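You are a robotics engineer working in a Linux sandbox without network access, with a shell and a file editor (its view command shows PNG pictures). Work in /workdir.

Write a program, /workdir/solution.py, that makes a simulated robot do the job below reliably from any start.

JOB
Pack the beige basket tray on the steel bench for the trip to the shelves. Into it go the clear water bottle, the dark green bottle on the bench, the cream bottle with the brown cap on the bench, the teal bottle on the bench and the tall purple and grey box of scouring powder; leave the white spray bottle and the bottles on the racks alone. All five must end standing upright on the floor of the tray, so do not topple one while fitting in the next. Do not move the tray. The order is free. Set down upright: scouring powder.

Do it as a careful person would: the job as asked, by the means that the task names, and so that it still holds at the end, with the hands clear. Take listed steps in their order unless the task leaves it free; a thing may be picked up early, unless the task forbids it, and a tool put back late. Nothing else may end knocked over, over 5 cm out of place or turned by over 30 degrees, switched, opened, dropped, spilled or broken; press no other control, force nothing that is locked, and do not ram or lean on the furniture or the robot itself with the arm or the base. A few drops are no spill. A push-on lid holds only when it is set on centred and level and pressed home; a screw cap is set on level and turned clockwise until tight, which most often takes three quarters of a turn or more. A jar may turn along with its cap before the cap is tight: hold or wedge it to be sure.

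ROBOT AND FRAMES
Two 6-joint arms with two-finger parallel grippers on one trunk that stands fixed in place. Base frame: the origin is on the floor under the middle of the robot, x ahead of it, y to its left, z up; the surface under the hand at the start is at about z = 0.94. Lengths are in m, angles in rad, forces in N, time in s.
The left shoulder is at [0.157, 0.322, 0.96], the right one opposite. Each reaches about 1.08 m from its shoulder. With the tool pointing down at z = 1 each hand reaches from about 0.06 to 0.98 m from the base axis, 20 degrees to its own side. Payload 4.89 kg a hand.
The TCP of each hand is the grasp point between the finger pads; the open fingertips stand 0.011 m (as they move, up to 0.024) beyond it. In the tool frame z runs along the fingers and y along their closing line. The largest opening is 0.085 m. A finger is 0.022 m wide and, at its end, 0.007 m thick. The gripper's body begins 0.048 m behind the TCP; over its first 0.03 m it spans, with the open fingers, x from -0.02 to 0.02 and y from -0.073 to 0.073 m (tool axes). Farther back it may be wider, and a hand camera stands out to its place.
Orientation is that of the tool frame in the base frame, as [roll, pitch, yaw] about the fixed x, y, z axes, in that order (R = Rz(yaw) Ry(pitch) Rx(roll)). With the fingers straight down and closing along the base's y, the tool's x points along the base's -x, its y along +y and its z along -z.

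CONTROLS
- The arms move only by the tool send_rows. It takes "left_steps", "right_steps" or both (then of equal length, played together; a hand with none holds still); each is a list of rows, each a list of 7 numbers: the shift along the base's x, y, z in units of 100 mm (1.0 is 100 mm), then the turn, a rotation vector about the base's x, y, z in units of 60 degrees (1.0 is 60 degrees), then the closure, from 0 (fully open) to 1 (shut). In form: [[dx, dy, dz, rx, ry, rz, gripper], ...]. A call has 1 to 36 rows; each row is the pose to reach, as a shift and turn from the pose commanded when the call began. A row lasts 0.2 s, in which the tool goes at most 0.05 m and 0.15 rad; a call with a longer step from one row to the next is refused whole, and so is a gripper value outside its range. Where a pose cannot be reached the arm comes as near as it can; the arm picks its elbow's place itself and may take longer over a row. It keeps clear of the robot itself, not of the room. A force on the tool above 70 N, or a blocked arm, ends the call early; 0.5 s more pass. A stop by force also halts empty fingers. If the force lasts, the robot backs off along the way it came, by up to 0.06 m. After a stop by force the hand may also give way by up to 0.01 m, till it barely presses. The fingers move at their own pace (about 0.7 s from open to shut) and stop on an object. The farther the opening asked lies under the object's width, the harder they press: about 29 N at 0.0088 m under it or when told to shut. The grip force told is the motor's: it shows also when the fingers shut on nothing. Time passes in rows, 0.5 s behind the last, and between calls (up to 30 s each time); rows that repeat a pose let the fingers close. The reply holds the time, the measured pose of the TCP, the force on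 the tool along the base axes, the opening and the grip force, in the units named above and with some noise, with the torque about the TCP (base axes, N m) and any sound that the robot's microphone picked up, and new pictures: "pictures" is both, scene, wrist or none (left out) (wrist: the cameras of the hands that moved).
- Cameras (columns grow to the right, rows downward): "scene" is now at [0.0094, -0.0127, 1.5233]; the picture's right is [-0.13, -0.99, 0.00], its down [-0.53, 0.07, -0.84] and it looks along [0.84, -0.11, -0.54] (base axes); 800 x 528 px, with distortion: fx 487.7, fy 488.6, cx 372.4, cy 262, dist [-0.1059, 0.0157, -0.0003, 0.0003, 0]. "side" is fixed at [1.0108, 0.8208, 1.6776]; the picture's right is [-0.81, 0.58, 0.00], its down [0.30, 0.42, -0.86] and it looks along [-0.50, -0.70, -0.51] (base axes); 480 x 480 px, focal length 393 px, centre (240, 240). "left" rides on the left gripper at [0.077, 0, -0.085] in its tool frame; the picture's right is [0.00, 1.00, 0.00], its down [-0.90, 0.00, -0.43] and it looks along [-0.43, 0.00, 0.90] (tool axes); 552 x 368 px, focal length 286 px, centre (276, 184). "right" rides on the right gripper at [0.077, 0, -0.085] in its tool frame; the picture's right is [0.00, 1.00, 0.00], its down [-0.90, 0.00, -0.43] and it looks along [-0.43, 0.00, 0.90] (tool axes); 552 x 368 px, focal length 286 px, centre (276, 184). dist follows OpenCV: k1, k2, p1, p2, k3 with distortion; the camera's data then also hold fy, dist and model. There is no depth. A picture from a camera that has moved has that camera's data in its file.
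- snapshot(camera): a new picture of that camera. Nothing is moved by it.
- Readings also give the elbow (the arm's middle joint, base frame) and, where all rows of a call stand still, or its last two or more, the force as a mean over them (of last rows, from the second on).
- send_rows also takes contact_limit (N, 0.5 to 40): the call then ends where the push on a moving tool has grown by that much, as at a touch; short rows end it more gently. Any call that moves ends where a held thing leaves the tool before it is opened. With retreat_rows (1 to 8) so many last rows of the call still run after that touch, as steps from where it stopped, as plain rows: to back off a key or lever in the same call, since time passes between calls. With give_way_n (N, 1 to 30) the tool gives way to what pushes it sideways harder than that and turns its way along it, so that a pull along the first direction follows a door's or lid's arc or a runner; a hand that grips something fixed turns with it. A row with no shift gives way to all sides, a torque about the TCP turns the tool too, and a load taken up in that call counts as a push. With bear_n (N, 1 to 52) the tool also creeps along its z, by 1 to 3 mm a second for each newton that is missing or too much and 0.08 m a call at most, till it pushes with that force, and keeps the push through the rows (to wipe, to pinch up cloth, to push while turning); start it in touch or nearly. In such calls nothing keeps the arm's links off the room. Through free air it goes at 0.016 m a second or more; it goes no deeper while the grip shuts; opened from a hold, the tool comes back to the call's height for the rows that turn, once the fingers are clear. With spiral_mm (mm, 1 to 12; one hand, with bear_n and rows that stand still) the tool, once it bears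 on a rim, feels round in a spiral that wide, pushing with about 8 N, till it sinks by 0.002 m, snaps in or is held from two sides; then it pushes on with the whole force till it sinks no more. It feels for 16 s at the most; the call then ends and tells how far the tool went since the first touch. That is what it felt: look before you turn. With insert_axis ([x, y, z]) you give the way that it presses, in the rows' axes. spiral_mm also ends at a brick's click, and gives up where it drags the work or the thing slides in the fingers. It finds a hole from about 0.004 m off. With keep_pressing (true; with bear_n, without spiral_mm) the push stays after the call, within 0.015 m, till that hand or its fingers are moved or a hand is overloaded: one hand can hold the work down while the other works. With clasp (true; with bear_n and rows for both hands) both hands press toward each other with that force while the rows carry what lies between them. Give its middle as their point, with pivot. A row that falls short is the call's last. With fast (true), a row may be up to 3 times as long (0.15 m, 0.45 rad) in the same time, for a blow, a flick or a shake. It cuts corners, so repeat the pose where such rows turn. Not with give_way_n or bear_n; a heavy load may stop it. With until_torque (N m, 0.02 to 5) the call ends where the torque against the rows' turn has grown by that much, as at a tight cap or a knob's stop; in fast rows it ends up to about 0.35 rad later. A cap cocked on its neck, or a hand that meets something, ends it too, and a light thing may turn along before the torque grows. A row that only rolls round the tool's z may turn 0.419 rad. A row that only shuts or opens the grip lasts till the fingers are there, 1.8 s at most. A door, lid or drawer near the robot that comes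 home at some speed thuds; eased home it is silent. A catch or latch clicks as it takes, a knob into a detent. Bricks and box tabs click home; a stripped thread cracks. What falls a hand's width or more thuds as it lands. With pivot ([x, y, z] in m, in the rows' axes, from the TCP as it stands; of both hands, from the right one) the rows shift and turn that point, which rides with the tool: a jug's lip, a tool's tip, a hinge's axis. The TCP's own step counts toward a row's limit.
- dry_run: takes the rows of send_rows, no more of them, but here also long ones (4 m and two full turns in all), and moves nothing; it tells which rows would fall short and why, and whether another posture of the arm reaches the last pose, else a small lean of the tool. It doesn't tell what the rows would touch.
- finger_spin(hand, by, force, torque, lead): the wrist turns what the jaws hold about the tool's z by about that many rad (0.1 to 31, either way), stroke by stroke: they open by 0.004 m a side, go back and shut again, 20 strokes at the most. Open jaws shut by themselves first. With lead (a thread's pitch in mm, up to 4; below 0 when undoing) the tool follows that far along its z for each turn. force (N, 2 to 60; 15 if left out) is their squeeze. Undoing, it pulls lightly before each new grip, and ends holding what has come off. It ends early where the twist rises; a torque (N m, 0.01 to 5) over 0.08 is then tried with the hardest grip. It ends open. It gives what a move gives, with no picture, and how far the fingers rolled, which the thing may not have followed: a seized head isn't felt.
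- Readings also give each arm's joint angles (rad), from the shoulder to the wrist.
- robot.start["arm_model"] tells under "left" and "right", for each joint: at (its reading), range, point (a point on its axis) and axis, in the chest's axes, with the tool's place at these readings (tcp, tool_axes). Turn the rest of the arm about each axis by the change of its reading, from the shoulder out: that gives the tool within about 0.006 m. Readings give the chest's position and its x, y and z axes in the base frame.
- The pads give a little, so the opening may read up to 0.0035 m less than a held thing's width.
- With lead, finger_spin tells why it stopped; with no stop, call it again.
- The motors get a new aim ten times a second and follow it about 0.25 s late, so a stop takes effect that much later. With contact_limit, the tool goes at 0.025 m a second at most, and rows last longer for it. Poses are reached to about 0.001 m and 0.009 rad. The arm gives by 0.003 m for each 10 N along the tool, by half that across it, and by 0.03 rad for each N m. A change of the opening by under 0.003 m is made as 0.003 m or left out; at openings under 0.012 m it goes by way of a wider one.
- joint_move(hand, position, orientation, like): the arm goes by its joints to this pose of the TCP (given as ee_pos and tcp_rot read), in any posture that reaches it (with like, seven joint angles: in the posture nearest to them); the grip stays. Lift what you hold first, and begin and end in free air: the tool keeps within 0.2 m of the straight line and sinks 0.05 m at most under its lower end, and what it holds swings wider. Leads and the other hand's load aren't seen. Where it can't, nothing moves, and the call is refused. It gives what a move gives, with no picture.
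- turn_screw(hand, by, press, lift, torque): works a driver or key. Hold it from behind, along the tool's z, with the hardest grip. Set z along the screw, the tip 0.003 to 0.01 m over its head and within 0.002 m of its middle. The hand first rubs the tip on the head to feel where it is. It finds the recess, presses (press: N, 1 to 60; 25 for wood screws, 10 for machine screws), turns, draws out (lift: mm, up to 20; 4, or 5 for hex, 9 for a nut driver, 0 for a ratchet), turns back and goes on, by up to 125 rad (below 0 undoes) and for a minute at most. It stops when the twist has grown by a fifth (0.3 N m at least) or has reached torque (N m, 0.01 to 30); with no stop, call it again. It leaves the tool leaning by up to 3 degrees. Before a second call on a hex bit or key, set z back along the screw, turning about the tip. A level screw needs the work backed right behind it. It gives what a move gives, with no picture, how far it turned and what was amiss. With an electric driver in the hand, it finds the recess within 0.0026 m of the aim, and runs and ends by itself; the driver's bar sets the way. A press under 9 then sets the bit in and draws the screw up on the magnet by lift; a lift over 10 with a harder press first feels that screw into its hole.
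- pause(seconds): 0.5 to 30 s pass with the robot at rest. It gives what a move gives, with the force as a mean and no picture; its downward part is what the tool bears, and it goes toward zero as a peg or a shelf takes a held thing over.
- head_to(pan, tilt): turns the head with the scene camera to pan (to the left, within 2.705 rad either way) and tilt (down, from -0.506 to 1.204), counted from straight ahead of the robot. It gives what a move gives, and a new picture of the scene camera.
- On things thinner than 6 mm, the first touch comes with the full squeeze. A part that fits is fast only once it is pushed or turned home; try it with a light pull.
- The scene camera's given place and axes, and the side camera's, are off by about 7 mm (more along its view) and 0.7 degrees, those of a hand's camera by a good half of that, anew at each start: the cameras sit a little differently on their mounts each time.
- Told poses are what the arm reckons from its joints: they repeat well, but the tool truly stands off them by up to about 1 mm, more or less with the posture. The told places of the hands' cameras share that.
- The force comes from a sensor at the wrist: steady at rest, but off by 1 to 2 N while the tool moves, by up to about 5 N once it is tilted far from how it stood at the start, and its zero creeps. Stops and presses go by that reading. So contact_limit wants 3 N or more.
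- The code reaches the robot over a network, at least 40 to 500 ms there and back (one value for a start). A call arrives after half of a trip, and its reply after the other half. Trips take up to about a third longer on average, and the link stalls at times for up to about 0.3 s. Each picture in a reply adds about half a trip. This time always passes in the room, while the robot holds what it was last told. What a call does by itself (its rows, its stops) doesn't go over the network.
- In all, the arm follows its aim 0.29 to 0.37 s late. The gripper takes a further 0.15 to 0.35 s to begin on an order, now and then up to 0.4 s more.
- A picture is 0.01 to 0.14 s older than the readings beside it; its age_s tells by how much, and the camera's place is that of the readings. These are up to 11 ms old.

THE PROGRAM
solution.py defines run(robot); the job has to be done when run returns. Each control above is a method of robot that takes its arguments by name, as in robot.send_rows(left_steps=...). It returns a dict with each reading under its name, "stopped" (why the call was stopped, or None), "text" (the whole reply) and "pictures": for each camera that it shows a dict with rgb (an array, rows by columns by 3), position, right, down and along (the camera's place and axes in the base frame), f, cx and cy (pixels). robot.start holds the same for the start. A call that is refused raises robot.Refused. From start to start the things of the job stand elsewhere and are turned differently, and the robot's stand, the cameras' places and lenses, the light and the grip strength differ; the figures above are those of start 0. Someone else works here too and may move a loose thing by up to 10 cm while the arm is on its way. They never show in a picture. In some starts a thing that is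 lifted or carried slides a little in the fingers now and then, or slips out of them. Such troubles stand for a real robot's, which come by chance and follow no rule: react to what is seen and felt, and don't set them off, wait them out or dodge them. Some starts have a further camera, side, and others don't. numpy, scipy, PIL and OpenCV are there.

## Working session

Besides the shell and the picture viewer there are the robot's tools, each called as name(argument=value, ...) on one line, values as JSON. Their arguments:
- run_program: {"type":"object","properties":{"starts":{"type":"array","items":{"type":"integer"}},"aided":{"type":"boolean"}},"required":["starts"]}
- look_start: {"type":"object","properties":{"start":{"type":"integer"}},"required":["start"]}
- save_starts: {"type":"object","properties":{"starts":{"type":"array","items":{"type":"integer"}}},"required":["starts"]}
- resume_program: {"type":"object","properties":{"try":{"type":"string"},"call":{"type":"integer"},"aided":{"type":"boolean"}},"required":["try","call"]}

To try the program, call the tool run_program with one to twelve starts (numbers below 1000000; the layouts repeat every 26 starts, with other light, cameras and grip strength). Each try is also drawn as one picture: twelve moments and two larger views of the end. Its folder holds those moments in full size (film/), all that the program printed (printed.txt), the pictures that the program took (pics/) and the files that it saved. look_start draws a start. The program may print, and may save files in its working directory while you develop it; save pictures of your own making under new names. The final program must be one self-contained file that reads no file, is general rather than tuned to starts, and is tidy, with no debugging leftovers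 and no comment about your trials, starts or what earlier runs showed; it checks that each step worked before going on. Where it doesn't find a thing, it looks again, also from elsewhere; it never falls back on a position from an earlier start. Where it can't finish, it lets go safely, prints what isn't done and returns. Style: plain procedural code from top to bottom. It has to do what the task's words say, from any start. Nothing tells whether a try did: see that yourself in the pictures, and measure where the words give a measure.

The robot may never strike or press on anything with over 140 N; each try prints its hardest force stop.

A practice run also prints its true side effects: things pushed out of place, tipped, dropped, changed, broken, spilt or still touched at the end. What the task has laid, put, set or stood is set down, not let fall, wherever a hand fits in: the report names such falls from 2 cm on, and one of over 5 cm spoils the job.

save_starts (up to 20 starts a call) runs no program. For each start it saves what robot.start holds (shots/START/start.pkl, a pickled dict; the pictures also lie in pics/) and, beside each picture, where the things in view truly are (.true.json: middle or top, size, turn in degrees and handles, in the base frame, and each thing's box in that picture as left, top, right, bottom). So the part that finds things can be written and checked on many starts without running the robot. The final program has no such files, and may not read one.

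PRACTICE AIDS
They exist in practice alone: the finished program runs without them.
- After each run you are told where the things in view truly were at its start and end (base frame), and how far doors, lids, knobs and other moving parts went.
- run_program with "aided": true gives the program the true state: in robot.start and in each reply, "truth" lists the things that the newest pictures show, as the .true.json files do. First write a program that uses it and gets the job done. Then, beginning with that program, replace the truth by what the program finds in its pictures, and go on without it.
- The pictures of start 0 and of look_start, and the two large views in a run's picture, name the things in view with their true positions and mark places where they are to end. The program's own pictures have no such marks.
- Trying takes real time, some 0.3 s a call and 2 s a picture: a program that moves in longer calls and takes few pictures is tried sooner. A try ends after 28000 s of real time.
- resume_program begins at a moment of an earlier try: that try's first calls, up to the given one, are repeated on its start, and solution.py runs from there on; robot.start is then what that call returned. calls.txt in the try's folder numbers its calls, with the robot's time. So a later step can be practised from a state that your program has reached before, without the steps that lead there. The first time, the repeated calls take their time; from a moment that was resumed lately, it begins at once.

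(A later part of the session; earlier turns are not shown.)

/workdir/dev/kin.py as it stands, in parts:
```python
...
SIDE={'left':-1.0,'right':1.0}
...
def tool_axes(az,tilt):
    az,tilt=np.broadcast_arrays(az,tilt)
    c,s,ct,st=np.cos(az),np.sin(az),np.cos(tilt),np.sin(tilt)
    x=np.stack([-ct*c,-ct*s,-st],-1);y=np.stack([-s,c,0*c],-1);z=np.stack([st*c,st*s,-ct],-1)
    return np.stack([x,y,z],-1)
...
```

View /workdir/dev/m.png

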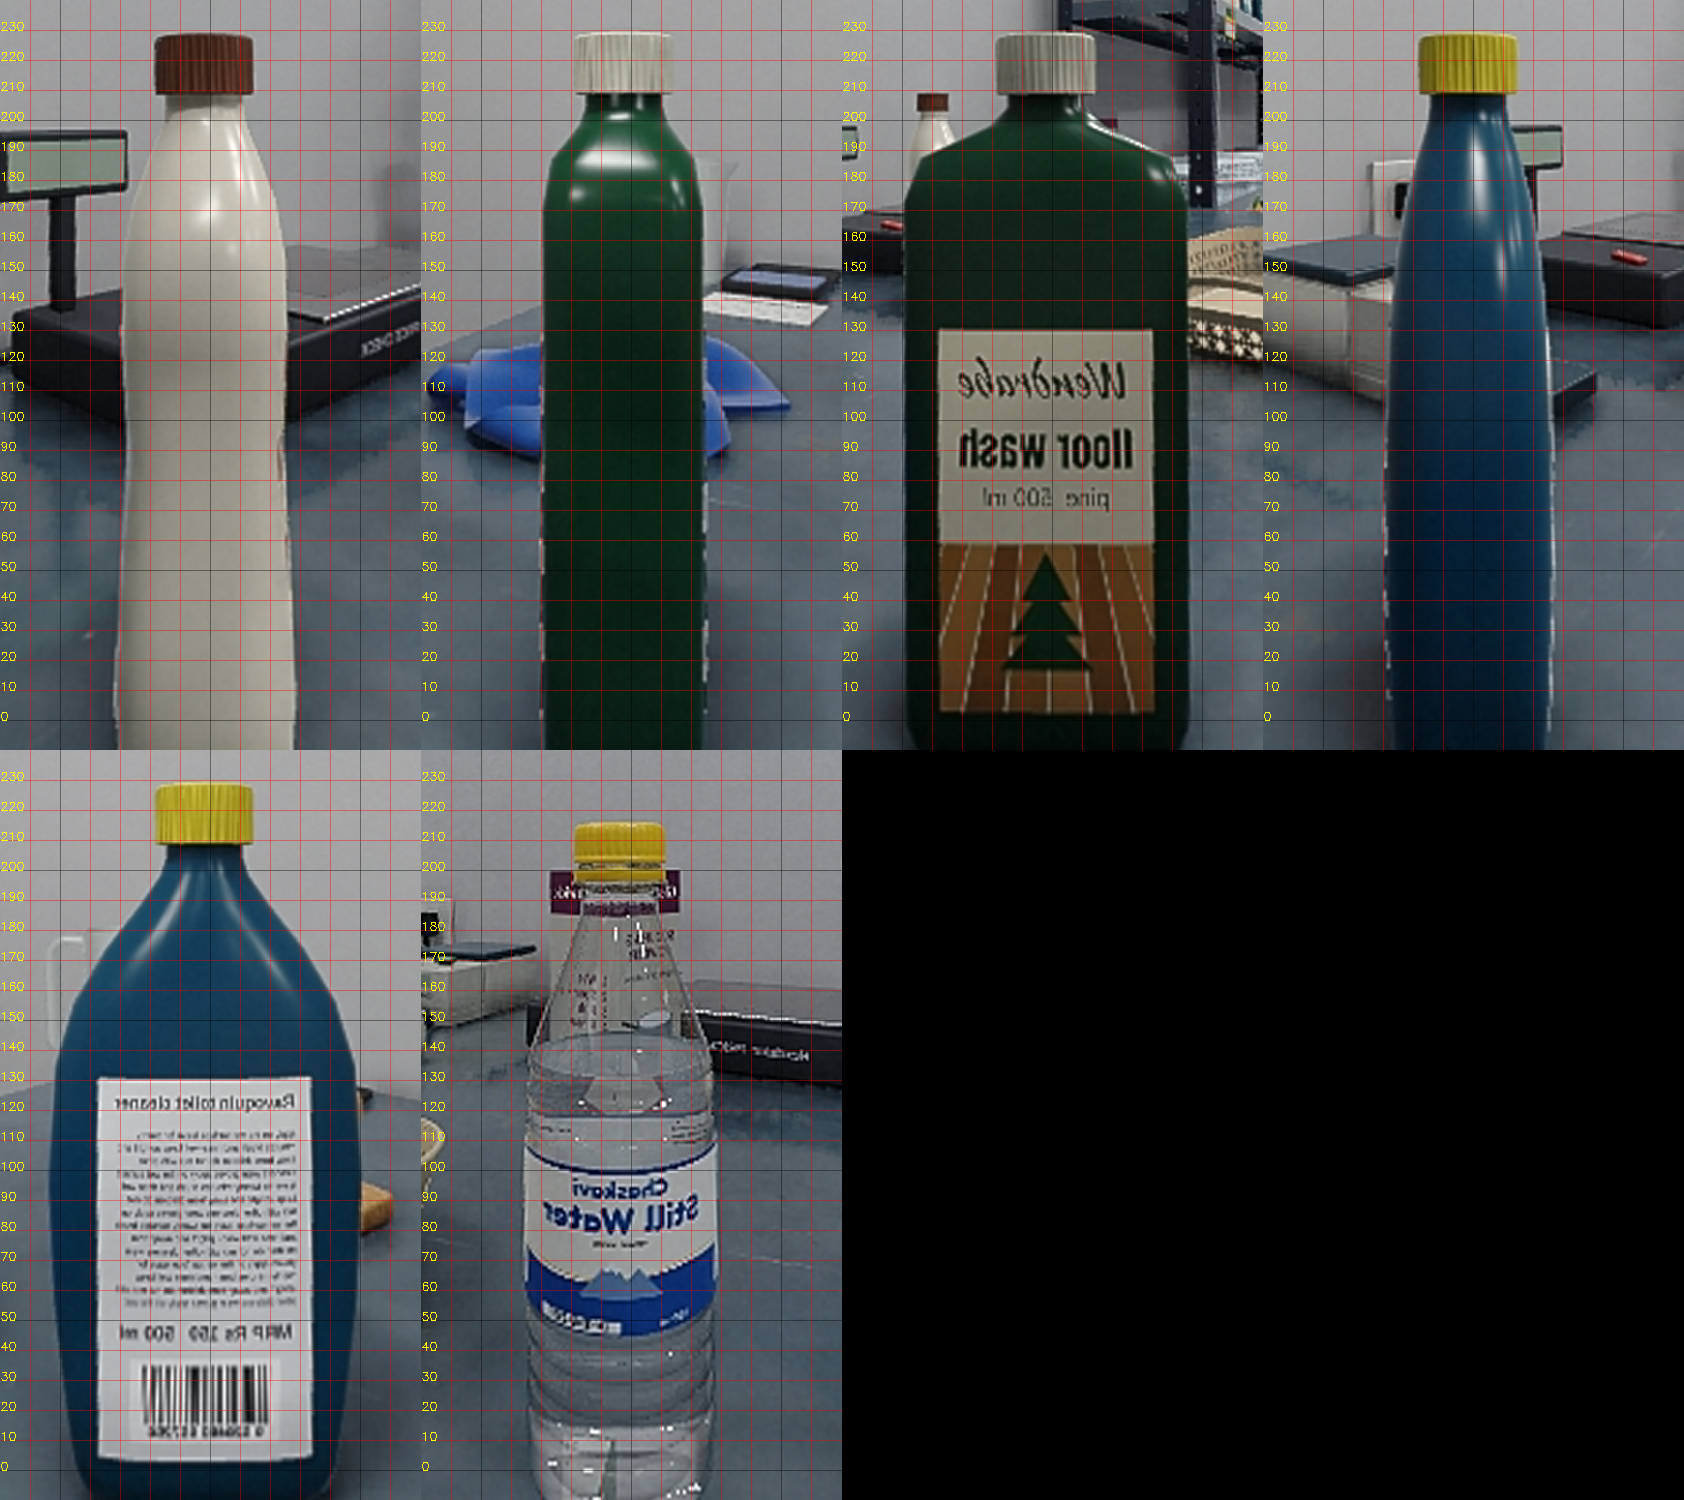

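```bash
cd /workdir; cat > dev/explore2.py <<'E'
cmd={}
NAMES={'scouring powder box':'box','tile cleaner bottle':'cream','toilet cleaner bottle':'teal','floor cleaner bottle':'green','water bottle':'water','beige tray':'tray'}
T={};TT={}
def note(r):
    for t in r.get('truth') or []:
        if t['name'] in NAMES:
            T[NAMES[t['name']]]=np.array([*(t.get('centre') or t['top'])[:2],np.radians(t['yaw'])]);TT[NAMES[t['name']]]=t
def wrap(a,per=2*np.pi): return (a+per/2)%per-per/2
def move(robot,h,w,g=None,step=0.04,hold=0,**kw):
    w=np.array(w,float); w0,g0=cmd[h]; g=g0 if g is None else g
    n=max(1,int(np.ceil(max(np.linalg.norm((w-w0)[:3])/step,np.linalg.norm((w-w0)[3:])/0.12))))
    R0=tool_axes(*w0[3:]);rows=[]
    for k in list(range(1,n+1))+[n]*hold:
        v=w0+(w-w0)*k/n
        rows.append([*map(float,(v-w0)[:3]*10),*map(float,Rot.from_matrix(tool_axes(*v[3:])@R0.T).as_rotvec()/(np.pi/3)),g])
    r=robot.send_rows(**{h+'_steps':rows},**kw); note(r)
    cmd[h]=[w,g]
    if r['stopped'] or np.linalg.norm(r[h+'_ee_pos']-w[:3])>0.008:
        print('   stopped',r['stopped'],np.round(r[h+'_ee_pos']-w[:3],4),r['text'].split('time:')[0]); R=Rot.from_euler('xyz',r[h+'_tcp_rot']).as_matrix()
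        az=np.arctan2(-R[0,1],R[1,1]);cmd[h]=[np.array([*r[h+'_ee_pos'],az,np.arctan2(-R[2,0],-R[2,2])]),g]
    return r
def show(tag,r,h,n):
    t=TT[n];print(f"  {tag} t={r['time']} w={r[h+'_width']} g={r[h+'_grasp_force']} F={r[h+'_force']} M={r[h+'_moment']} d={np.round((np.array(t['centre'])-r[h+'_ee_pos'])*1000)} z={t['foot_top_z'][0]} yaw={t['yaw']} tilt={t['tilt']}")
def run(robot):
    note(robot.start); park={}
    for h in SIDE:
        cmd[h]=[np.array([*robot.start[h+'_ee_pos'],0,0]),0.0]
        move(robot,h,cmd[h][0]*[1,1,0,0,0]+[0,0,1.33,0,0])
        park[h]=np.array([0.40,-SIDE[h]*0.62,1.36,0,0.3])
        move(robot,h,park[h])
    note(robot.head_to(pan=0,tilt=0.62))
    slots={'cream':(1,-1),'teal':(1,1),'green':(-1,1),'box':(-1,-1),'water':(0,0)}
    for n in ['cream','teal','box','green','water']:
        c=T[n].copy(); h='left' if c[1]>0 else 'right'
        rad=np.arctan2(c[1]+0.42*SIDE[h],c[0]-0.06); az=rad;tilt=0.85 if n=='cream' else 0.7
        if n=='box': az=rad+wrap(c[2]-rad,np.pi/2);tilt=0.6
        z=tool_axes(az,tilt)[:,2]
        def aim(c):
            if n=='box': return np.array([c[0],c[1],1.117])-0.008*z*[1,1,0]
            return np.array([c[0],c[1],1.147 if n=='water' else 1.156])-0.0095*z
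        p=aim(c)
        move(robot,h,[*(p-0.08*z)[:2],1.3,az,tilt],0.0 if n=='box' else 0.2)
        r=move(robot,h,[*(p-0.07*z),az,tilt],pictures='wrist')
        print(n,'moved',np.round(T[n]-c,3)); p=aim(T[n])
        move(robot,h,[*(p-0.07*z),az,tilt])
        r=move(robot,h,[*p,az,tilt],step=0.02,pictures='wrist');show('at',r,h,n)
        r=move(robot,h,[*p,az,tilt],1.0,hold=2,pictures='wrist');show('shut',r,h,n)
        r=move(robot,h,[*(p+[0,0,0.09]-0.03*z*[1,1,0]),az,tilt],step=0.02,hold=2,pictures='wrist');show('lift',r,h,n)
        if r[h+'_width']>0.02:
            r=move(robot,h,[*(p+[0,0,0.24]-0.14*z*[1,1,0]),az,tilt],step=0.025,hold=2,pictures='wrist');show('high',r,h,n)
        if r[h+'_width']>0.02:
            t=T['tray'];a=wrap(t[2],np.pi);s=np.array(slots[n])*[0.082,0.062]
            q=t[:2]+[s[0]*np.cos(a)-s[1]*np.sin(a),s[0]*np.sin(a)+s[1]*np.cos(a)]
            az2=np.arctan2(q[1]+0.42*SIDE[h],q[0]-0.06)
            az2+=np.clip(wrap(a-(T[n][2]+az2-az),np.pi/2 if n=='box' else np.pi),-0.6,0.6)*(n!='water')
            z=tool_axes(az2,tilt)[:,2];p=aim(q)
            r=move(robot,h,[*(p+[0,0,0.24]),az2,tilt],step=0.025,hold=2,pictures='wrist');show('over',r,h,n)
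        if r[h+'_width']>0.02:
            r=move(robot,h,[*(p+[0,0,0.03]),az2,tilt],step=0.025,hold=2,pictures='wrist');show('low',r,h,n)
        if r[h+'_width']>0.02:
            r=move(robot,h,[*(p+[0,0,-0.003]),az2,tilt],step=0.004,contact_limit=4,pictures='wrist');show('down',r,h,n)
        r=move(robot,h,cmd[h][0],0.0 if n=='box' else 0.3,hold=1)
        w=cmd[h][0]
        r=move(robot,h,[*(w[:3]-0.05*z+[0,0,0.03]),*w[3:]],step=0.02,pictures='both');show('free',r,h,n)
        move(robot,h,[*cmd[h][0][:2],1.33,*w[3:]])
        move(robot,h,park[h])
E
(sed '/^if __name__/,$d' dev/kin.py; cat dev/explore2.py) > solution.py
```

```text
(no output)
```

run_program(starts=[1,2,7], aided=true)

```text
start 1: the program ran to its end; ended at 190 s after 75 calls; force stops 0; side effects: none; picture: runs/004_start1/film.png
truly, at the start (base frame, m): scouring powder box middle [0.74, 0.391, 1.04], turned -65.0 degrees; beige tray top [0.541, -0.099, 0.943], turned -49.0 degrees; tile cleaner bottle middle [0.933, 0.081, 1.051], turned 82.0 degrees; toilet cleaner bottle middle [0.915, -0.434, 1.051], turned -109.0 degrees; floor cleaner bottle middle [0.498, -0.427, 1.051], turned -135.0 degrees; water bottle middle [0.47, 0.336, 1.046], turned -127.0 degrees; bottle cap middle [0.498, -0.427, 1.156], turned -135.0 degrees; lid middle [0.47, 0.336, 1.15], turned -127.0 degrees; basket tray middle [0.541, -0.099, 0.978], turned -49.0 degrees
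truly, at the end (base frame, m): scouring powder box middle [0.442, -0.08, 1.043], turned -139.0 degrees; beige tray top [0.541, -0.099, 0.943], turned -49.0 degrees; tile cleaner bottle middle [0.547, -0.2, 1.054], turned 86.0 degrees; toilet cleaner bottle middle [0.642, -0.122, 1.054], turned -48.0 degrees; floor cleaner bottle middle [0.534, 0.004, 1.054], turned -58.0 degrees; water bottle middle [0.541, -0.1, 1.049], turned -163.0 degrees
truly, parts that move: price checker switch turns from 8 (shut) to -8 (open) degrees: 8 at the start, 8 to 8 on the way, 8 at the end; print key slides from 0 (shut) to 3 (open) mm: -0 at the start, -0 to -0 on the way, -0 at the end; printer switch turns from 8 (shut) to -8 (open) degrees: 8 at the start, 8 to 8 on the way, 8 at the end; printer lid turns from 0 (shut) to 100 (open) degrees: -0 at the start, -0 to -0 on the way, -0 at the end; kitchen scale tare button slides from 0 (shut) to 2 (open) mm: -0 at the start, -0 to -0 on the way, -0 at the end; top drawer unit drawer slides from 0 (shut) to 465 (open) mm: 0 at the start, 0 to 0 on the way, 0 at the end
 z=0.943 yaw=-139.0 tilt=0
  free t=114.4 w=0.0853 g=0.1 F=[1.9, 2.4, -0.4] M=[-0.29, 0.2, -0.24] d=[  23.  -27. -153.] z=0.943 yaw=-139.0 tilt=0
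green moved [0. 0. 0.]
  at t=127.0 w=0.0679 g=0.1 F=[0.6, 0.2, 1.2] M=[0.0, 0.2, -0.02] d=[   7.   -0. -113.] z=0.94 yaw=-135.0 tilt=0
  shut t=129.4 w=0.0319 g=28.1 F=[-0.1, 0.1, 0.3] M=[-0.03, 0.05, -0.01] d=[   7.   -0. -113.] z=0.94 yaw=-135.0 tilt=0
  lift t=131.8 w=0.0319 g=27.4 F=[0.5, 0.6, -5.2] M=[-0.03, 0.15, -0.07] d=[   7.   -1. -113.] z=1.03 yaw=-135.0 tilt=0
  high t=134.6 w=0.0319 g=27.8 F=[-0.1, 0.6, -5.1] M=[-0.04, 0.11, -0.06] d=[   6.   -1. -113.] z=1.18 yaw=-135.0 tilt=0
  over t=139.6 w=0.0319 g=28.3 F=[-0.3, -0.1, -5.4] M=[-0.1, -0.01, -0.01] d=[   2.    6. -113.] z=1.179 yaw=-58.0 tilt=0
  low t=142.8 w=0.0319 g=27.8 F=[0.6, -0.1, -5.5] M=[-0.09, 0.09, 0.06] d=[   2.    6. -113.] z=0.97 yaw=-58.0 tilt=0
   stopped stopped in row 9 (right hand): the force on the tool changed by as much as was asked; the commanded pose now lies on the row's line, as far along as the tool got [-0.0005 -0.0005  0.0061] 
  down t=145.5 w=0.0319 g=28.1 F=[-0.7, 0.8, -1.6] M=[-0.2, 0.01, -0.04] d=[   2.    7. -112.] z=0.943 yaw=-58.0 tilt=0
  free t=149.2 w=0.06 g=0.1 F=[0.0, 0.7, 0.7] M=[-0.17, 0.03, -0.02] d=[  10.   38. -180.] z=0.943 yaw=-58.0 tilt=0
water moved [0. 0. 0.]
  at t=161.5 w=0.0684 g=0.0 F=[0.7, 2.6, -1.0] M=[-0.27, -0.01, -0.28] d=[   6.   -2. -109.] z=0.94 yaw=-127.0 tilt=0
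  shut t=163.7 w=0.0313 g=28.0 F=[0.4, 2.6, -1.2] M=[-0.31, -0.02, -0.28] d=[   6.   -1. -108.] z=0.94 yaw=-127.0 tilt=0
  lift t=166.1 w=0.0313 g=27.6 F=[1.0, 2.7, -5.4] M=[-0.29, 0.04, -0.29] d=[   6.   -1. -109.] z=1.03 yaw=-127.0 tilt=0
  high t=168.9 w=0.0313 g=27.8 F=[0.4, 2.6, -5.9] M=[-0.3, -0.08, -0.25] d=[   7.   -2. -108.] z=1.179 yaw=-127.0 tilt=0
  over t=174.3 w=0.0313 g=27.8 F=[2.3, 2.8, -4.0] M=[-0.25, 0.28, -0.33] d=[   4.   -6. -108.] z=1.179 yaw=-163.0 tilt=0
  low t=177.5 w=0.0313 g=27.6 F=[2.5, 1.9, -4.4] M=[-0.19, 0.26, -0.28] d=[   4.   -5. -108.] z=0.969 yaw=-163.0 tilt=0
   stopped stopped in row 9 (left hand): the force on the tool changed by as much as was asked; the commanded pose now lies on the row's line, as far along as the tool got [0.0004 0.0006 0.0061] 
  down t=180.2 w=0.0313 g=27.8 F=[2.0, 3.4, -3.2] M=[-0.36, 0.15, -0.35] d=[   4.   -6. -107.] z=0.943 yaw=-163.0 tilt=0
  free t=183.9 w=0.0592 g=0.1 F=[1.7, 2.5, -0.2] M=[-0.26, 0.17, -0.28] d=[  26.  -30. -177.] z=0.943 yaw=-163.0 tilt=0

start 2: the program ran to its end; ended at 188 s after 75 calls; force stops 0; side effects: none; picture: runs/004_start2/film.png
truly, at the start (base frame, m): scouring powder box middle [0.831, 0.303, 1.04], turned -114.0 degrees; beige tray top [0.601, 0.0, 0.943], turned -107.0 degrees; tile cleaner bottle middle [0.876, -0.159, 1.051], turned 26.0 degrees; toilet cleaner bottle middle [0.793, -0.357, 1.051], turned -100.0 degrees; floor cleaner bottle middle [0.591, -0.279, 1.051], turned 102.0 degrees; water bottle middle [0.565, 0.36, 1.046], turned -129.0 degrees; bottle cap middle [0.591, -0.279, 1.156], turned 102.0 degrees; lid middle [0.565, 0.36, 1.15], turned -129.0 degrees; bottle cap middle [0.793, -0.357, 1.156], turned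 -100.0 degrees; basket tray middle [0.601, 0.0, 0.978], turned -107.0 degrees
truly, at the end (base frame, m): scouring powder box middle [0.637, -0.097, 1.043], turned -107.0 degrees; beige tray top [0.601, 0.0, 0.943], turned -107.0 degrees; tile cleaner bottle middle [0.685, 0.06, 1.054], turned 73.0 degrees; toilet cleaner bottle middle [0.571, 0.099, 1.054], turned -93.0 degrees; floor cleaner bottle middle [0.519, -0.06, 1.054], turned 91.0 degrees; water bottle middle [0.6, -0.001, 1.049], turned -160.0 degrees
truly, parts that move: print key slides from 0 (shut) to 3 (open) mm: -0 at the start, -0 to -0 on the way, -0 at the end; printer switch turns from 8 (shut) to -8 (open) degrees: 8 at the start, 8 to 8 on the way, 8 at the end; price checker switch turns from 8 (shut) to -8 (open) degrees: 8 at the start, 8 to 8 on the way, 8 at the end; printer lid turns from 0 (shut) to 100 (open) degrees: -0 at the start, -0 to -0 on the way, -0 at the end; kitchen scale tare button slides from 0 (shut) to 2 (open) mm: -0 at the start, -0 to -0 on the way, -0 at the end; top drawer unit drawer slides from 0 (shut) to 465 (open) mm: 0 at the start, 0 to 0 on the way, 0 at the end
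 0.09] d=[  5.  -1. -91.] z=0.943 yaw=-107.0 tilt=0
  free t=112.6 w=0.0853 g=0.1 F=[-1.4, -0.4, 0.5] M=[0.06, -0.11, 0.08] d=[  32.  -11. -163.] z=0.943 yaw=-107.0 tilt=0
green moved [0. 0. 0.]
  at t=126.4 w=0.0688 g=0.1 F=[1.0, -1.7, 3.3] M=[0.14, 0.41, 0.19] d=[   6.    2. -112.] z=0.94 yaw=102.0 tilt=0
  shut t=128.8 w=0.032 g=34.7 F=[1.1, -1.4, 5.0] M=[0.24, 0.39, 0.22] d=[   6.    1. -113.] z=0.94 yaw=102.0 tilt=0
  lift t=131.2 w=0.032 g=35.2 F=[1.2, -1.6, -2.5] M=[0.12, 0.43, 0.14] d=[   6.    2. -113.] z=1.029 yaw=102.0 tilt=0
  high t=134.0 w=0.032 g=34.8 F=[1.2, -2.3, -2.4] M=[0.2, 0.46, 0.22] d=[   6.    2. -113.] z=1.179 yaw=101.0 tilt=0
  over t=137.4 w=0.032 g=34.9 F=[1.0, -1.9, -2.7] M=[0.22, 0.39, 0.2] d=[   6.    0. -113.] z=1.179 yaw=91.0 tilt=0
  low t=140.6 w=0.032 g=34.8 F=[0.8, -1.4, -2.5] M=[0.15, 0.42, 0.15] d=[   6.    1. -114.] z=0.969 yaw=91.0 tilt=0
   stopped stopped in row 9 (right hand): the force on the tool changed by as much as was asked; the commanded pose now lies on the row's line, as far along as the tool got [ 0.0006 -0.0002  0.0067] 
  down t=143.4 w=0.032 g=34.6 F=[0.6, -1.2, 0.1] M=[0.17, 0.36, 0.14] d=[   7.    1. -113.] z=0.943 yaw=91.0 tilt=0
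  free t=147.1 w=0.06 g=0.1 F=[1.0, -2.0, 3.6] M=[0.2, 0.43, 0.19] d=[  40.    4. -181.] z=0.943 yaw=91.0 tilt=0
water moved [0. 0. 0.]
  at t=159.7 w=0.0685 g=0.1 F=[-1.6, -0.7, 0.8] M=[0.07, -0.1, 0.12] d=[   6.   -2. -108.] z=0.94 yaw=-129.0 tilt=0
  shut t=162.1 w=0.0312 g=34.5 F=[-1.7, -1.2, 1.2] M=[0.1, -0.06, 0.11] d=[   6.   -2. -108.] z=0.94 yaw=-129.0 tilt=0
  lift t=164.5 w=0.0312 g=35.4 F=[-1.6, -0.7, -3.6] M=[0.09, -0.09, 0.09] d=[   6.   -1. -108.] z=1.03 yaw=-129.0 tilt=0
  high t=167.3 w=0.0312 g=34.7 F=[-1.4, -0.8, -3.5] M=[0.1, -0.07, 0.11] d=[   6.   -2. -108.] z=1.18 yaw=-129.0 tilt=1
  over t=171.9 w=0.0312 g=34.3 F=[-2.2, -0.3, -3.1] M=[0.09, -0.11, 0.18] d=[   5.   -4. -108.] z=1.18 yaw=-160.0 tilt=0
  low t=175.1 w=0.0312 g=34.6 F=[-2.2, -0.8, -3.1] M=[0.16, -0.13, 0.22] d=[   5.   -4. -108.] z=0.97 yaw=-160.0 tilt=1
   stopped stopped in row 9 (left hand): the force on the tool changed by as much as was asked; the commanded pose now lies on the row's line, as far along as the tool got [-0.0002  0.0006  0.0062] 
  down t=177.9 w=0.0312 g=34.6 F=[-2.2, -0.8, -1.2] M=[0.16, -0.19, 0.21] d=[   4.   -4. -107.] z=0.943 yaw=-160.0 tilt=1
  free t=181.6 w=0.06 g=0.1 F=[-2.2, -0.8, 0.7] M=[0.14, -0.16, 0.19] d=[  29.  -25. -176.] z=0.943 yaw=-160.0 tilt=0

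start 7: the program ran to its end; ended at 164 s after 68 calls; force stops 0; side effects: none; picture: runs/004_start7/film.png
truly, at the start (base frame, m): scouring powder box middle [0.78, 0.183, 1.04], turned -21.0 degrees; beige tray top [0.569, -0.082, 0.943], turned 2.0 degrees; tile cleaner bottle middle [0.897, 0.034, 1.051], turned -116.0 degrees; toilet cleaner bottle middle [0.733, -0.392, 1.051], turned 156.0 degrees; floor cleaner bottle middle [0.595, -0.286, 1.051], turned 1.0 degrees; water bottle middle [0.47, 0.316, 1.046], turned -69.0 degrees; bottle cap middle [0.595, -0.286, 1.156], turned 1.0 degrees; bottle cap middle [0.733, -0.392, 1.156], turned 156.0 degrees; lid middle [0.47, 0.316, 1.15], turned -69.0 degrees; basket tray middle [0.569, -0.082, 0.978], turned 2.0 degrees
truly, at the end (base frame, m): scouring powder box middle [0.77, 0.195, 1.04], turned -21.0 degrees; beige tray top [0.569, -0.082, 0.943], turned 2.0 degrees; tile cleaner bottle middle [0.653, -0.143, 1.054], turned -169.0 degrees; toilet cleaner bottle middle [0.723, -0.387, 1.051], turned 154.0 degrees; floor cleaner bottle middle [0.485, -0.022, 1.054], turned 2.0 degrees; water bottle middle [0.566, -0.085, 1.049], turned -98.0 degrees; bottle cap middle [0.723, -0.387, 1.156], turned 154.0 degrees
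truly, parts that move: price checker switch turns from 8 (shut) to -8 (open) degrees: 8 at the start, 8 to 8 on the way, 8 at the end; print key slides from 0 (shut) to 3 (open) mm: -0 at the start, -0 to -0 on the way, -0 at the end; printer switch turns from 8 (shut) to -8 (open) degrees: 8 at the start, 8 to 8 on the way, 8 at the end; top drawer unit drawer slides from 0 (shut) to 465 (open) mm: 0 at the start, 0 to 0 on the way, 0 at the end; kitchen scale tare button slides from 0 (shut) to 2 (open) mm: -0 at the start, -0 to -0 on the way, -0 at the end
, 3.7] M=[0.23, 0.22, 0.11] d=[  68.  -18. -317.] z=0.94 yaw=-21.0 tilt=0
  free t=87.6 w=0.0851 g=0.1 F=[-0.3, -1.3, 3.1] M=[0.22, 0.18, 0.1] d=[  94.  -29. -388.] z=0.94 yaw=-21.0 tilt=0
green moved [0. 0. 0.]
  at t=100.4 w=0.0685 g=0.1 F=[-0.2, 0.2, 1.7] M=[-0.03, 0.16, 0.01] d=[   6.    1. -111.] z=0.94 yaw=1.0 tilt=0
  shut t=102.6 w=0.032 g=26.8 F=[-0.5, -0.4, 2.2] M=[-0.02, 0.14, 0.0] d=[   6.    1. -112.] z=0.94 yaw=1.0 tilt=0
  lift t=105.0 w=0.032 g=26.7 F=[-0.3, 0.6, -4.9] M=[-0.06, 0.11, -0.06] d=[   6.    1. -111.] z=1.029 yaw=1.0 tilt=0
  high t=107.9 w=0.032 g=26.3 F=[-0.3, 0.5, -4.8] M=[-0.04, 0.11, -0.04] d=[   6.    1. -112.] z=1.18 yaw=1.0 tilt=0
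  over t=111.8 w=0.032 g=26.6 F=[0.0, -0.2, -4.0] M=[0.02, 0.19, 0.04] d=[   6.    2. -112.] z=1.18 yaw=2.0 tilt=0
  low t=115.0 w=0.032 g=26.6 F=[-0.2, 0.6, -4.3] M=[-0.09, 0.16, -0.03] d=[   6.    2. -111.] z=0.97 yaw=2.0 tilt=0
   stopped stopped in row 9 (right hand): the force on the tool changed by as much as was asked; the commanded pose now lies on the row's line, as far along as the tool got [-0.0001  0.0006  0.0054] 
  down t=117.8 w=0.032 g=26.6 F=[0.2, -0.2, -1.2] M=[-0.02, 0.26, 0.04] d=[   6.    2. -112.] z=0.943 yaw=2.0 tilt=0
  free t=121.5 w=0.0602 g=0.1 F=[0.2, 0.0, 0.9] M=[0.02, 0.12, 0.01] d=[  38.   10. -180.] z=0.943 yaw=2.0 tilt=0
water moved [0. 0. 0.]
  at t=134.2 w=0.0685 g=0.0 F=[0.1, -1.1, 3.5] M=[0.16, 0.3, 0.11] d=[   6.   -1. -109.] z=0.94 yaw=-69.0 tilt=0
  shut t=136.7 w=0.0314 g=26.7 F=[0.4, -0.4, 3.7] M=[0.17, 0.27, 0.09] d=[   6.   -2. -108.] z=0.94 yaw=-69.0 tilt=0
  lift t=139.1 w=0.0314 g=26.4 F=[0.0, -1.4, -0.7] M=[0.23, 0.32, 0.11] d=[   6.   -3. -109.] z=1.03 yaw=-69.0 tilt=0
  high t=142.0 w=0.0314 g=26.8 F=[-0.2, -1.2, -0.5] M=[0.2, 0.31, 0.1] d=[   6.   -3. -108.] z=1.179 yaw=-69.0 tilt=1
  over t=147.2 w=0.0314 g=26.9 F=[-0.5, -1.5, -1.5] M=[0.31, 0.14, 0.15] d=[   3.   -6. -109.] z=1.179 yaw=-98.0 tilt=1
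  low t=150.5 w=0.0314 g=26.3 F=[-0.8, -1.3, -2.0] M=[0.26, 0.07, 0.16] d=[   2.   -7. -109.] z=0.969 yaw=-98.0 tilt=1
   stopped stopped in row 9 (left hand): the force on the tool changed by as much as was asked; the commanded pose now lies on the row's line, as far along as the tool got [-0.0002 -0.0004  0.0068] 
  down t=153.4 w=0.0314 g=27.3 F=[-0.5, -1.5, 0.7] M=[0.37, 0.09, 0.17] d=[   3.   -6. -108.] z=0.943 yaw=-98.0 tilt=1
  free t=157.7 w=0.0602 g=0.0 F=[-0.7, -2.0, 2.4] M=[0.34, 0.07, 0.2] d=[  25.  -30. -177.] z=0.943 yaw=-98.0 tilt=0
```

```bash
cd /workdir; head -42 runs/004_start7/printed.txt | cut -c1-220; grep -h -E "moved|lift" runs/004_start{1,2}/printed.txt | cut -c1-200
```

```text
cream moved [0. 0. 0.]
  at t=20.1 w=0.0685 g=0.1 F=[-0.8, -1.4, 3.9] M=[0.26, 0.3, 0.18] d=[   7.   -3. -112.] z=0.94 yaw=-116.0 tilt=0
  shut t=22.5 w=0.0323 g=26.8 F=[-0.4, -0.2, 3.9] M=[0.23, 0.34, 0.17] d=[   7.   -5. -112.] z=0.94 yaw=-116.0 tilt=0
  lift t=25.0 w=0.0323 g=27.1 F=[-0.5, -1.5, -1.0] M=[0.34, 0.44, 0.16] d=[   6.   -4. -112.] z=1.029 yaw=-116.0 tilt=0
  high t=27.9 w=0.032 g=27.1 F=[-0.3, -1.6, -1.6] M=[0.28, 0.39, 0.18] d=[   6.   -4. -112.] z=1.179 yaw=-116.0 tilt=0
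  over t=31.5 w=0.032 g=27.5 F=[-0.2, -2.2, -3.8] M=[0.4, 0.06, 0.14] d=[   1.   -8. -112.] z=1.179 yaw=-169.0 tilt=0
  low t=34.7 w=0.032 g=27.0 F=[-0.4, -2.4, -3.7] M=[0.43, -0.01, 0.16] d=[   1.   -8. -112.] z=0.969 yaw=-169.0 tilt=0
   stopped stopped in row 9 (left hand): the force on the tool changed by as much as was asked; the commanded pose now lies on the row's line, as far along as the tool got [0.0003 0.0001 0.0065] 
  down t=37.6 w=0.032 g=27.0 F=[0.2, -2.3, -1.0] M=[0.39, 0.04, 0.1] d=[   1.   -9. -112.] z=0.943 yaw=-169.0 tilt=0
  free t=41.1 w=0.0602 g=0.0 F=[0.2, -3.1, 1.9] M=[0.44, 0.07, 0.08] d=[   9.  -46. -175.] z=0.943 yaw=-169.0 tilt=0
teal moved [0. 0. 0.]
  at t=55.5 w=0.0685 g=0.1 F=[0.3, 0.2, 1.7] M=[-0.01, 0.21, 0.01] d=[   6.   -0. -112.] z=0.94 yaw=156.0 tilt=0
  shut t=57.9 w=0.0317 g=26.9 F=[0.1, -0.1, 1.9] M=[-0.04, 0.16, -0.04] d=[   6.    0. -112.] z=0.94 yaw=156.0 tilt=0
   stopped stopped in row 6 (right hand): the held thing left the tool; the commanded pose is now the measured one [-0.0005  0.0001  0.0001] 
  lift t=59.9 w=0.0 g=20.6 F=[0.4, 0.3, 1.7] M=[-0.01, 0.21, -0.02] d=[  15.    4. -202.] z=0.94 yaw=154.0 tilt=1
  free t=63.8 w=0.0592 g=0.0 F=[0.8, -0.1, 1.4] M=[0.03, 0.22, 0.02] d=[  48.    8. -270.] z=0.94 yaw=154.0 tilt=0
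box moved [0. 0. 0.]
  at t=76.6 w=0.0851 g=0.1 F=[-0.4, -1.1, 3.4] M=[0.18, 0.19, 0.1] d=[  5.  -1. -77.] z=0.94 yaw=-21.0 tilt=0
  shut t=78.6 w=0.0755 g=25.8 F=[0.5, 1.3, 8.6] M=[0.19, 0.33, 0.09] d=[  5.  -3. -80.] z=0.94 yaw=-21.0 tilt=0
   stopped stopped in row 7 (left hand): the held thing left the tool; the commanded pose is now the measured one [-0.0001 -0.0003  0.0005] 
  lift t=80.6 w=0.0442 g=1.7 F=[-0.3, -1.3, 2.6] M=[0.21, 0.14, 0.1] d=[  10.    5. -167.] z=0.94 yaw=-21.0 tilt=0
  high t=83.5 w=0.0 g=21.0 F=[-0.4, -1.4, 3.7] M=[0.23, 0.22, 0.11] d=[  68.  -18. -317.] z=0.94 yaw=-21.0 tilt=0
  free t=87.6 w=0.0851 g=0.1 F=[-0.3, -1.3, 3.1] M=[0.22, 0.18, 0.1] d=[  94.  -29. -388.] z=0.94 yaw=-21.0 tilt=0
green moved [0. 0. 0.]
  at t=100.4 w=0.0685 g=0.1 F=[-0.2, 0.2, 1.7] M=[-0.03, 0.16, 0.01] d=[   6.    1. -111.] z=0.94 yaw=1.0 tilt=0
  shut t=102.6 w=0.032 g=26.8 F=[-0.5, -0.4, 2.2] M=[-0.02, 0.14, 0.0] d=[   6.    1. -112.] z=0.94 yaw=1.0 tilt=0
  lift t=105.0 w=0.032 g=26.7 F=[-0.3, 0.6, -4.9] M=[-0.06, 0.11, -0.06] d=[   6.    1. -111.] z=1.029 yaw=1.0 tilt=0
  high t=107.9 w=0.032 g=26.3 F=[-0.3, 0.5, -4.8] M=[-0.04, 0.11, -0.04] d=[   6.    1. -112.] z=1.18 yaw=1.0 tilt=0
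  over t=111.8 w=0.032 g=26.6 F=[0.0, -0.2, -4.0] M=[0.02, 0.19, 0.04] d=[   6.    2. -112.] z=1.18 yaw=2.0 tilt=0
  low t=115.0 w=0.032 g=26.6 F=[-0.2, 0.6, -4.3] M=[-0.09, 0.16, -0.03] d=[   6.    2. -111.] z=0.97 yaw=2.0 tilt=0
   stopped stopped in row 9 (right hand): the force on the tool changed by as much as was asked; the commanded pose now lies on the row's line, as far along as the tool got [-0.0001  0.0006  0.0054] 
  down t=117.8 w=0.032 g=26.6 F=[0.2, -0.2, -1.2] M=[-0.02, 0.26, 0.04] d=[   6.    2. -112.] z=0.943 yaw=2.0 tilt=0
  free t=121.5 w=0.0602 g=0.1 F=[0.2, 0.0, 0.9] M=[0.02, 0.12, 0.01] d=[  38.   10. -180.] z=0.943 yaw=2.0 tilt=0
water moved [0. 0. 0.]
  at t=134.2 w=0.0685 g=0.0 F=[0.1, -1.1, 3.5] M=[0.16, 0.3, 0.11] d=[   6.   -1. -109.] z=0.94 yaw=-69.0 tilt=0
  shut t=136.7 w=0.0314 g=26.7 F=[0.4, -0.4, 3.7] M=[0.17, 0.27, 0.09] d=[   6.   -2. -108.] z=0.94 yaw=-69.0 tilt=0
  lift t=139.1 w=0.0314 g=26.4 F=[0.0, -1.4, -0.7] M=[0.23, 0.32, 0.11] d=[   6.   -3. -109.] z=1.03 yaw=-69.0 tilt=0
  high t=142.0 w=0.0314 g=26.8 F=[-0.2, -1.2, -0.5] M=[0.2, 0.31, 0.1] d=[   6.   -3. -108.] z=1.179 yaw=-69.0 tilt=1
  over t=147.2 w=0.0314 g=26.9 F=[-0.5, -1.5, -1.5] M=[0.31, 0.14, 0.15] d=[   3.   -6. -109.] z=1.179 yaw=-98.0 tilt=1
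  low t=150.5 w=0.0314 g=26.3 F=[-0.8, -1.3, -2.0] M=[0.26, 0.07, 0.16] d=[   2.   -7. -109.] z=0.969 yaw=-98.0 tilt=1
   stopped stopped in row 9 (left hand): the force on the tool changed by as much as was asked; the commanded pose now lies on the row's line, as far along as the tool got [-0.0002 -0.0004  0.0068] 
  down t=153.4 w=0.0314 g=27.3 F=[-0.5, -1.5, 0.7] M=[0.37, 0.09, 0.17] d=[   3.   -6. -108.] z=0.943 yaw=-98.0 tilt=1
cream moved [0. 0. 0.]
  lift t=24.2 w=0.0319 g=27.9 F=[1.1, 2.5, -6.7] M=[-0.24, 0.04, -0.31] d=[   7.   -3. -112.] z=1.029 yaw=82.0 tilt=0
teal moved [0. 0. 0.]
  lift t=62.8 w=0.0319 g=28.1 F=[0.4, 0.3, -5.1] M=[-0.02, 0.15, -0.04] d=[   6.   -0. -112.] z=1.03 yaw=-109.0 tilt=0
box moved [0. 0. 0.]
  lift t=97.0 w=0.0748 g=27.8 F=[-0.8, 1.2, -9.2] M=[-0.13, -0.13, -0.13] d=[  6.   3. -82.] z=1.025 yaw=-65.0 tilt=0
green moved [0. 0. 0.]
  lift t=131.8 w=0.0319 g=27.4 F=[0.5, 0.6, -5.2] M=[-0.03, 0.15, -0.07] d=[   7.   -1. -113.] z=1.03 yaw=-135.0 tilt=0
water moved [0. 0. 0.]
  lift t=166.1 w=0.0313 g=27.6 F=[1.0, 2.7, -5.4] M=[-0.29, 0.04, -0.29] d=[   6.   -1. -109.] z=1.03 yaw=-127.0 tilt=0
cream moved [0. 0. 0.]
  lift t=22.2 w=0.032 g=34.4 F=[1.8, -1.9, -1.2] M=[0.04, 0.66, 0.24] d=[   6.    2. -111.] z=1.029 yaw=26.0 tilt=0
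teal moved [0. 0. 0.]
  lift t=57.0 w=0.032 g=34.6 F=[0.7, -1.4, -2.9] M=[0.16, 0.35, 0.15] d=[   7.    1. -112.] z=1.03 yaw=-99.0 tilt=0
box moved [0. 0. 0.]
  lift t=96.1 w=0.0752 g=31.8 F=[-1.6, -0.7, -7.2] M=[0.12, -0.1, 0.12] d=[  6.  -2. -82.] z=1.025 yaw=-114.0 tilt=1
green moved [0. 0. 0.]
  lift t=131.2 w=0.032 g=35.2 F=[1.2, -1.6, -2.5] M=[0.12, 0.43, 0.14] d=[   6.    2. -113.] z=1.029 yaw=102.0 tilt=0
water moved [0. 0. 0.]
  lift t=164.5 w=0.0312 g=35.4 F=[-1.6, -0.7, -3.6] M=[0.09, -0.09, 0.09] d=[   6.   -1. -108.] z=1.03 yaw=-129.0 tilt=0
```

```bash
cd /workdir; cat > dev/explore3.py <<'E'
import json
cmd={}
NAMES={'scouring powder box':'box','tile cleaner bottle':'cream','toilet cleaner bottle':'teal','floor cleaner bottle':'green','water bottle':'water','beige tray':'tray'}
T={};TT={};LOG=[];DATA=[]
def log(*a): LOG.append(' '.join(map(str,a)))
def note(r):
    for t in r.get('truth') or []:
        if t['name'] in NAMES:
            T[NAMES[t['name']]]=np.array([*(t.get('centre') or t['top'])[:2],np.radians(t['yaw'])]);TT[NAMES[t['name']]]=t
    if r['pictures']: DATA.append({**{k:v for k,v in r.items() if k!='pictures'},'pictures':{c:{k:v for k,v in p.items() if k!='rgb'} for c,p in r['pictures'].items()},'known':dict(TT)})
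def wrap(a,per=2*np.pi): return (a+per/2)%per-per/2
def rows_for(h,w,g,n,hold):
    w0=cmd[h][0];R0=tool_axes(*w0[3:]);rows=[]
    for k in list(range(1,n+1))+[n]*hold:
        v=w0+(w-w0)*k/n
        rows.append([*map(float,(v-w0)[:3]*10),*map(float,Rot.from_matrix(tool_axes(*v[3:])@R0.T).as_rotvec()/(np.pi/3)),g])
    return rows
def move(robot,h,w,g=None,step=0.045,hold=0,**kw):
    w=np.array(w,float); w0,g0=cmd[h]; g=g0 if g is None else g
    n=max(1,int(np.ceil(max(np.linalg.norm((w-w0)[:3])/step,np.linalg.norm((w-w0)[3:])/0.12))))
    r=robot.send_rows(**{h+'_steps':rows_for(h,w,g,n,hold)},**kw); note(r)
    cmd[h]=[w,g]
    if r['stopped'] or np.linalg.norm(r[h+'_ee_pos']-w[:3])>0.008:
        log('   stopped',n,r['stopped'],np.round(r[h+'_ee_pos']-w[:3],4),r['text'].split('time:')[0]); R=Rot.from_euler('xyz',r[h+'_tcp_rot']).as_matrix()
        az=np.arctan2(-R[0,1],R[1,1]);cmd[h]=[np.array([*r[h+'_ee_pos'],az,np.arctan2(-R[2,0],-R[2,2])]),g]
    return r
def show(tag,r,h,n):
    t=TT[n];log(f"  {tag} {n} t={r['time']} w={r[h+'_width']} d={np.round((np.array(t['centre'])-r[h+'_ee_pos'])*1000)} c={t['centre']} z={t['foot_top_z'][0]} yaw={t['yaw']} tilt={t['tilt']}")
def run(robot):
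    try: run2(robot)
    finally:
        open('log.txt','w').write('\n'.join(LOG)+'\n'); pickle.dump(DATA,open('data.pkl','wb'))
def run2(robot):
    note(robot.start); park={}
    for h in SIDE:
        cmd[h]=[np.array([*robot.start[h+'_ee_pos'],0,0]),0.0]
        move(robot,h,cmd[h][0]*[1,1,0,0,0]+[0,0,1.33,0,0])
        park[h]=np.array([0.42,-SIDE[h]*0.54,1.44,SIDE[h]*0.7,0.44])
        move(robot,h,park[h],pictures='wrist')
    note(robot.head_to(pan=0,tilt=0.68))
    slots={'cream':(1,-1),'teal':(1,1),'green':(-1,1),'box':(-1,-1),'water':(0,0)}
    for n in ['cream','teal','box','green','water']:
      for attempt in range(3):
        c=T[n].copy(); h='left' if c[1]>0 else 'right'
        if TT[n]['tilt']>10: log('LYING',n,TT[n]); break
        rad=np.arctan2(c[1]+0.42*SIDE[h],c[0]-0.06); az=rad;tilt=0.95 if n=='cream' else 0.75
        if n=='box': az=rad+wrap(c[2]-rad,np.pi/2);tilt=0.65
        z=tool_axes(az,tilt)[:,2]
        def aim(c):
            if n=='box': return np.array([c[0],c[1],1.117])-0.008*z*[1,1,0]
            return np.array([c[0],c[1],1.147 if n=='water' else 1.156])-0.0095*z
        p=aim(c)
        r=move(robot,h,[*(p-0.07*z+[0,0,0.04]),az,tilt],0.0,pictures='wrist')
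        if np.abs(T[n]-c).max()>0.003:
            log(n,'MOVED',np.round(T[n]-c,3))
            if n=='box': az=rad+wrap(T[n][2]-rad,np.pi/2);z=tool_axes(az,tilt)[:,2]
            c=T[n].copy();p=aim(c)
            r=move(robot,h,[*(p-0.07*z+[0,0,0.04]),az,tilt],0.0,pictures='wrist')
        r=move(robot,h,[*p,az,tilt],step=0.02,pictures='wrist')
        if np.abs(T[n]-c).max()>0.003:
            log(n,'MOVED LATE',np.round(T[n]-c,3)); move(robot,h,[*(p-0.07*z+[0,0,0.04]),az,tilt]); continue
        r=move(robot,h,[*p,az,tilt],1.0,hold=2)
        r=move(robot,h,[*(p+[0,0,0.10]),az,tilt],step=0.02);stage='lift'
        ok=lambda r: r[h+'_width']>0.025 and not r['stopped']
        if ok(r):
            r=move(robot,h,[*(p+[0,0,0.24]-0.12*z*[1,1,0]),az,tilt],step=0.025);stage='high'
        if ok(r):
            t=T['tray'];a=wrap(t[2],np.pi);s=np.array(slots[n])*[0.082,0.062]
            q=t[:2]+[s[0]*np.cos(a)-s[1]*np.sin(a),s[0]*np.sin(a)+s[1]*np.cos(a)]
            az2=np.arctan2(q[1]+0.42*SIDE[h],q[0]-0.06)
            az2+=np.clip(wrap(a-(T[n][2]+az2-az),np.pi/2 if n=='box' else np.pi),-0.6,0.6)*(n!='water')
            z=tool_axes(az2,tilt)[:,2];p=aim(q)
            r=move(robot,h,[*(p+[0,0,0.24]),az2,tilt],step=0.025);stage='over'
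        if ok(r):
            r=move(robot,h,[*(p+[0,0,0.035]),az2,tilt],step=0.025,pictures='wrist');stage='low';show('low',r,h,n)
        good=ok(r)
        if good:
            r=move(robot,h,[*(p+[0,0,-0.003]),az2,tilt],step=0.004,contact_limit=4)
        else: log('SLIP',n,stage,r['time'])
        r=move(robot,h,cmd[h][0],0.0 if n=='box' else 0.3,hold=1)
        w=cmd[h][0]
        r=move(robot,h,[*(w[:3]-0.05*z+[0,0,0.05]),*w[3:]],step=0.02)
        r=move(robot,h,park[h],pictures='both' if n=='water' or not good else 'scene');show('free',r,h,n)
        if good: break
E
(sed '/^if __name__/,$d' dev/kin.py; cat dev/explore3.py) > solution.py
```

```text
(no output)
```

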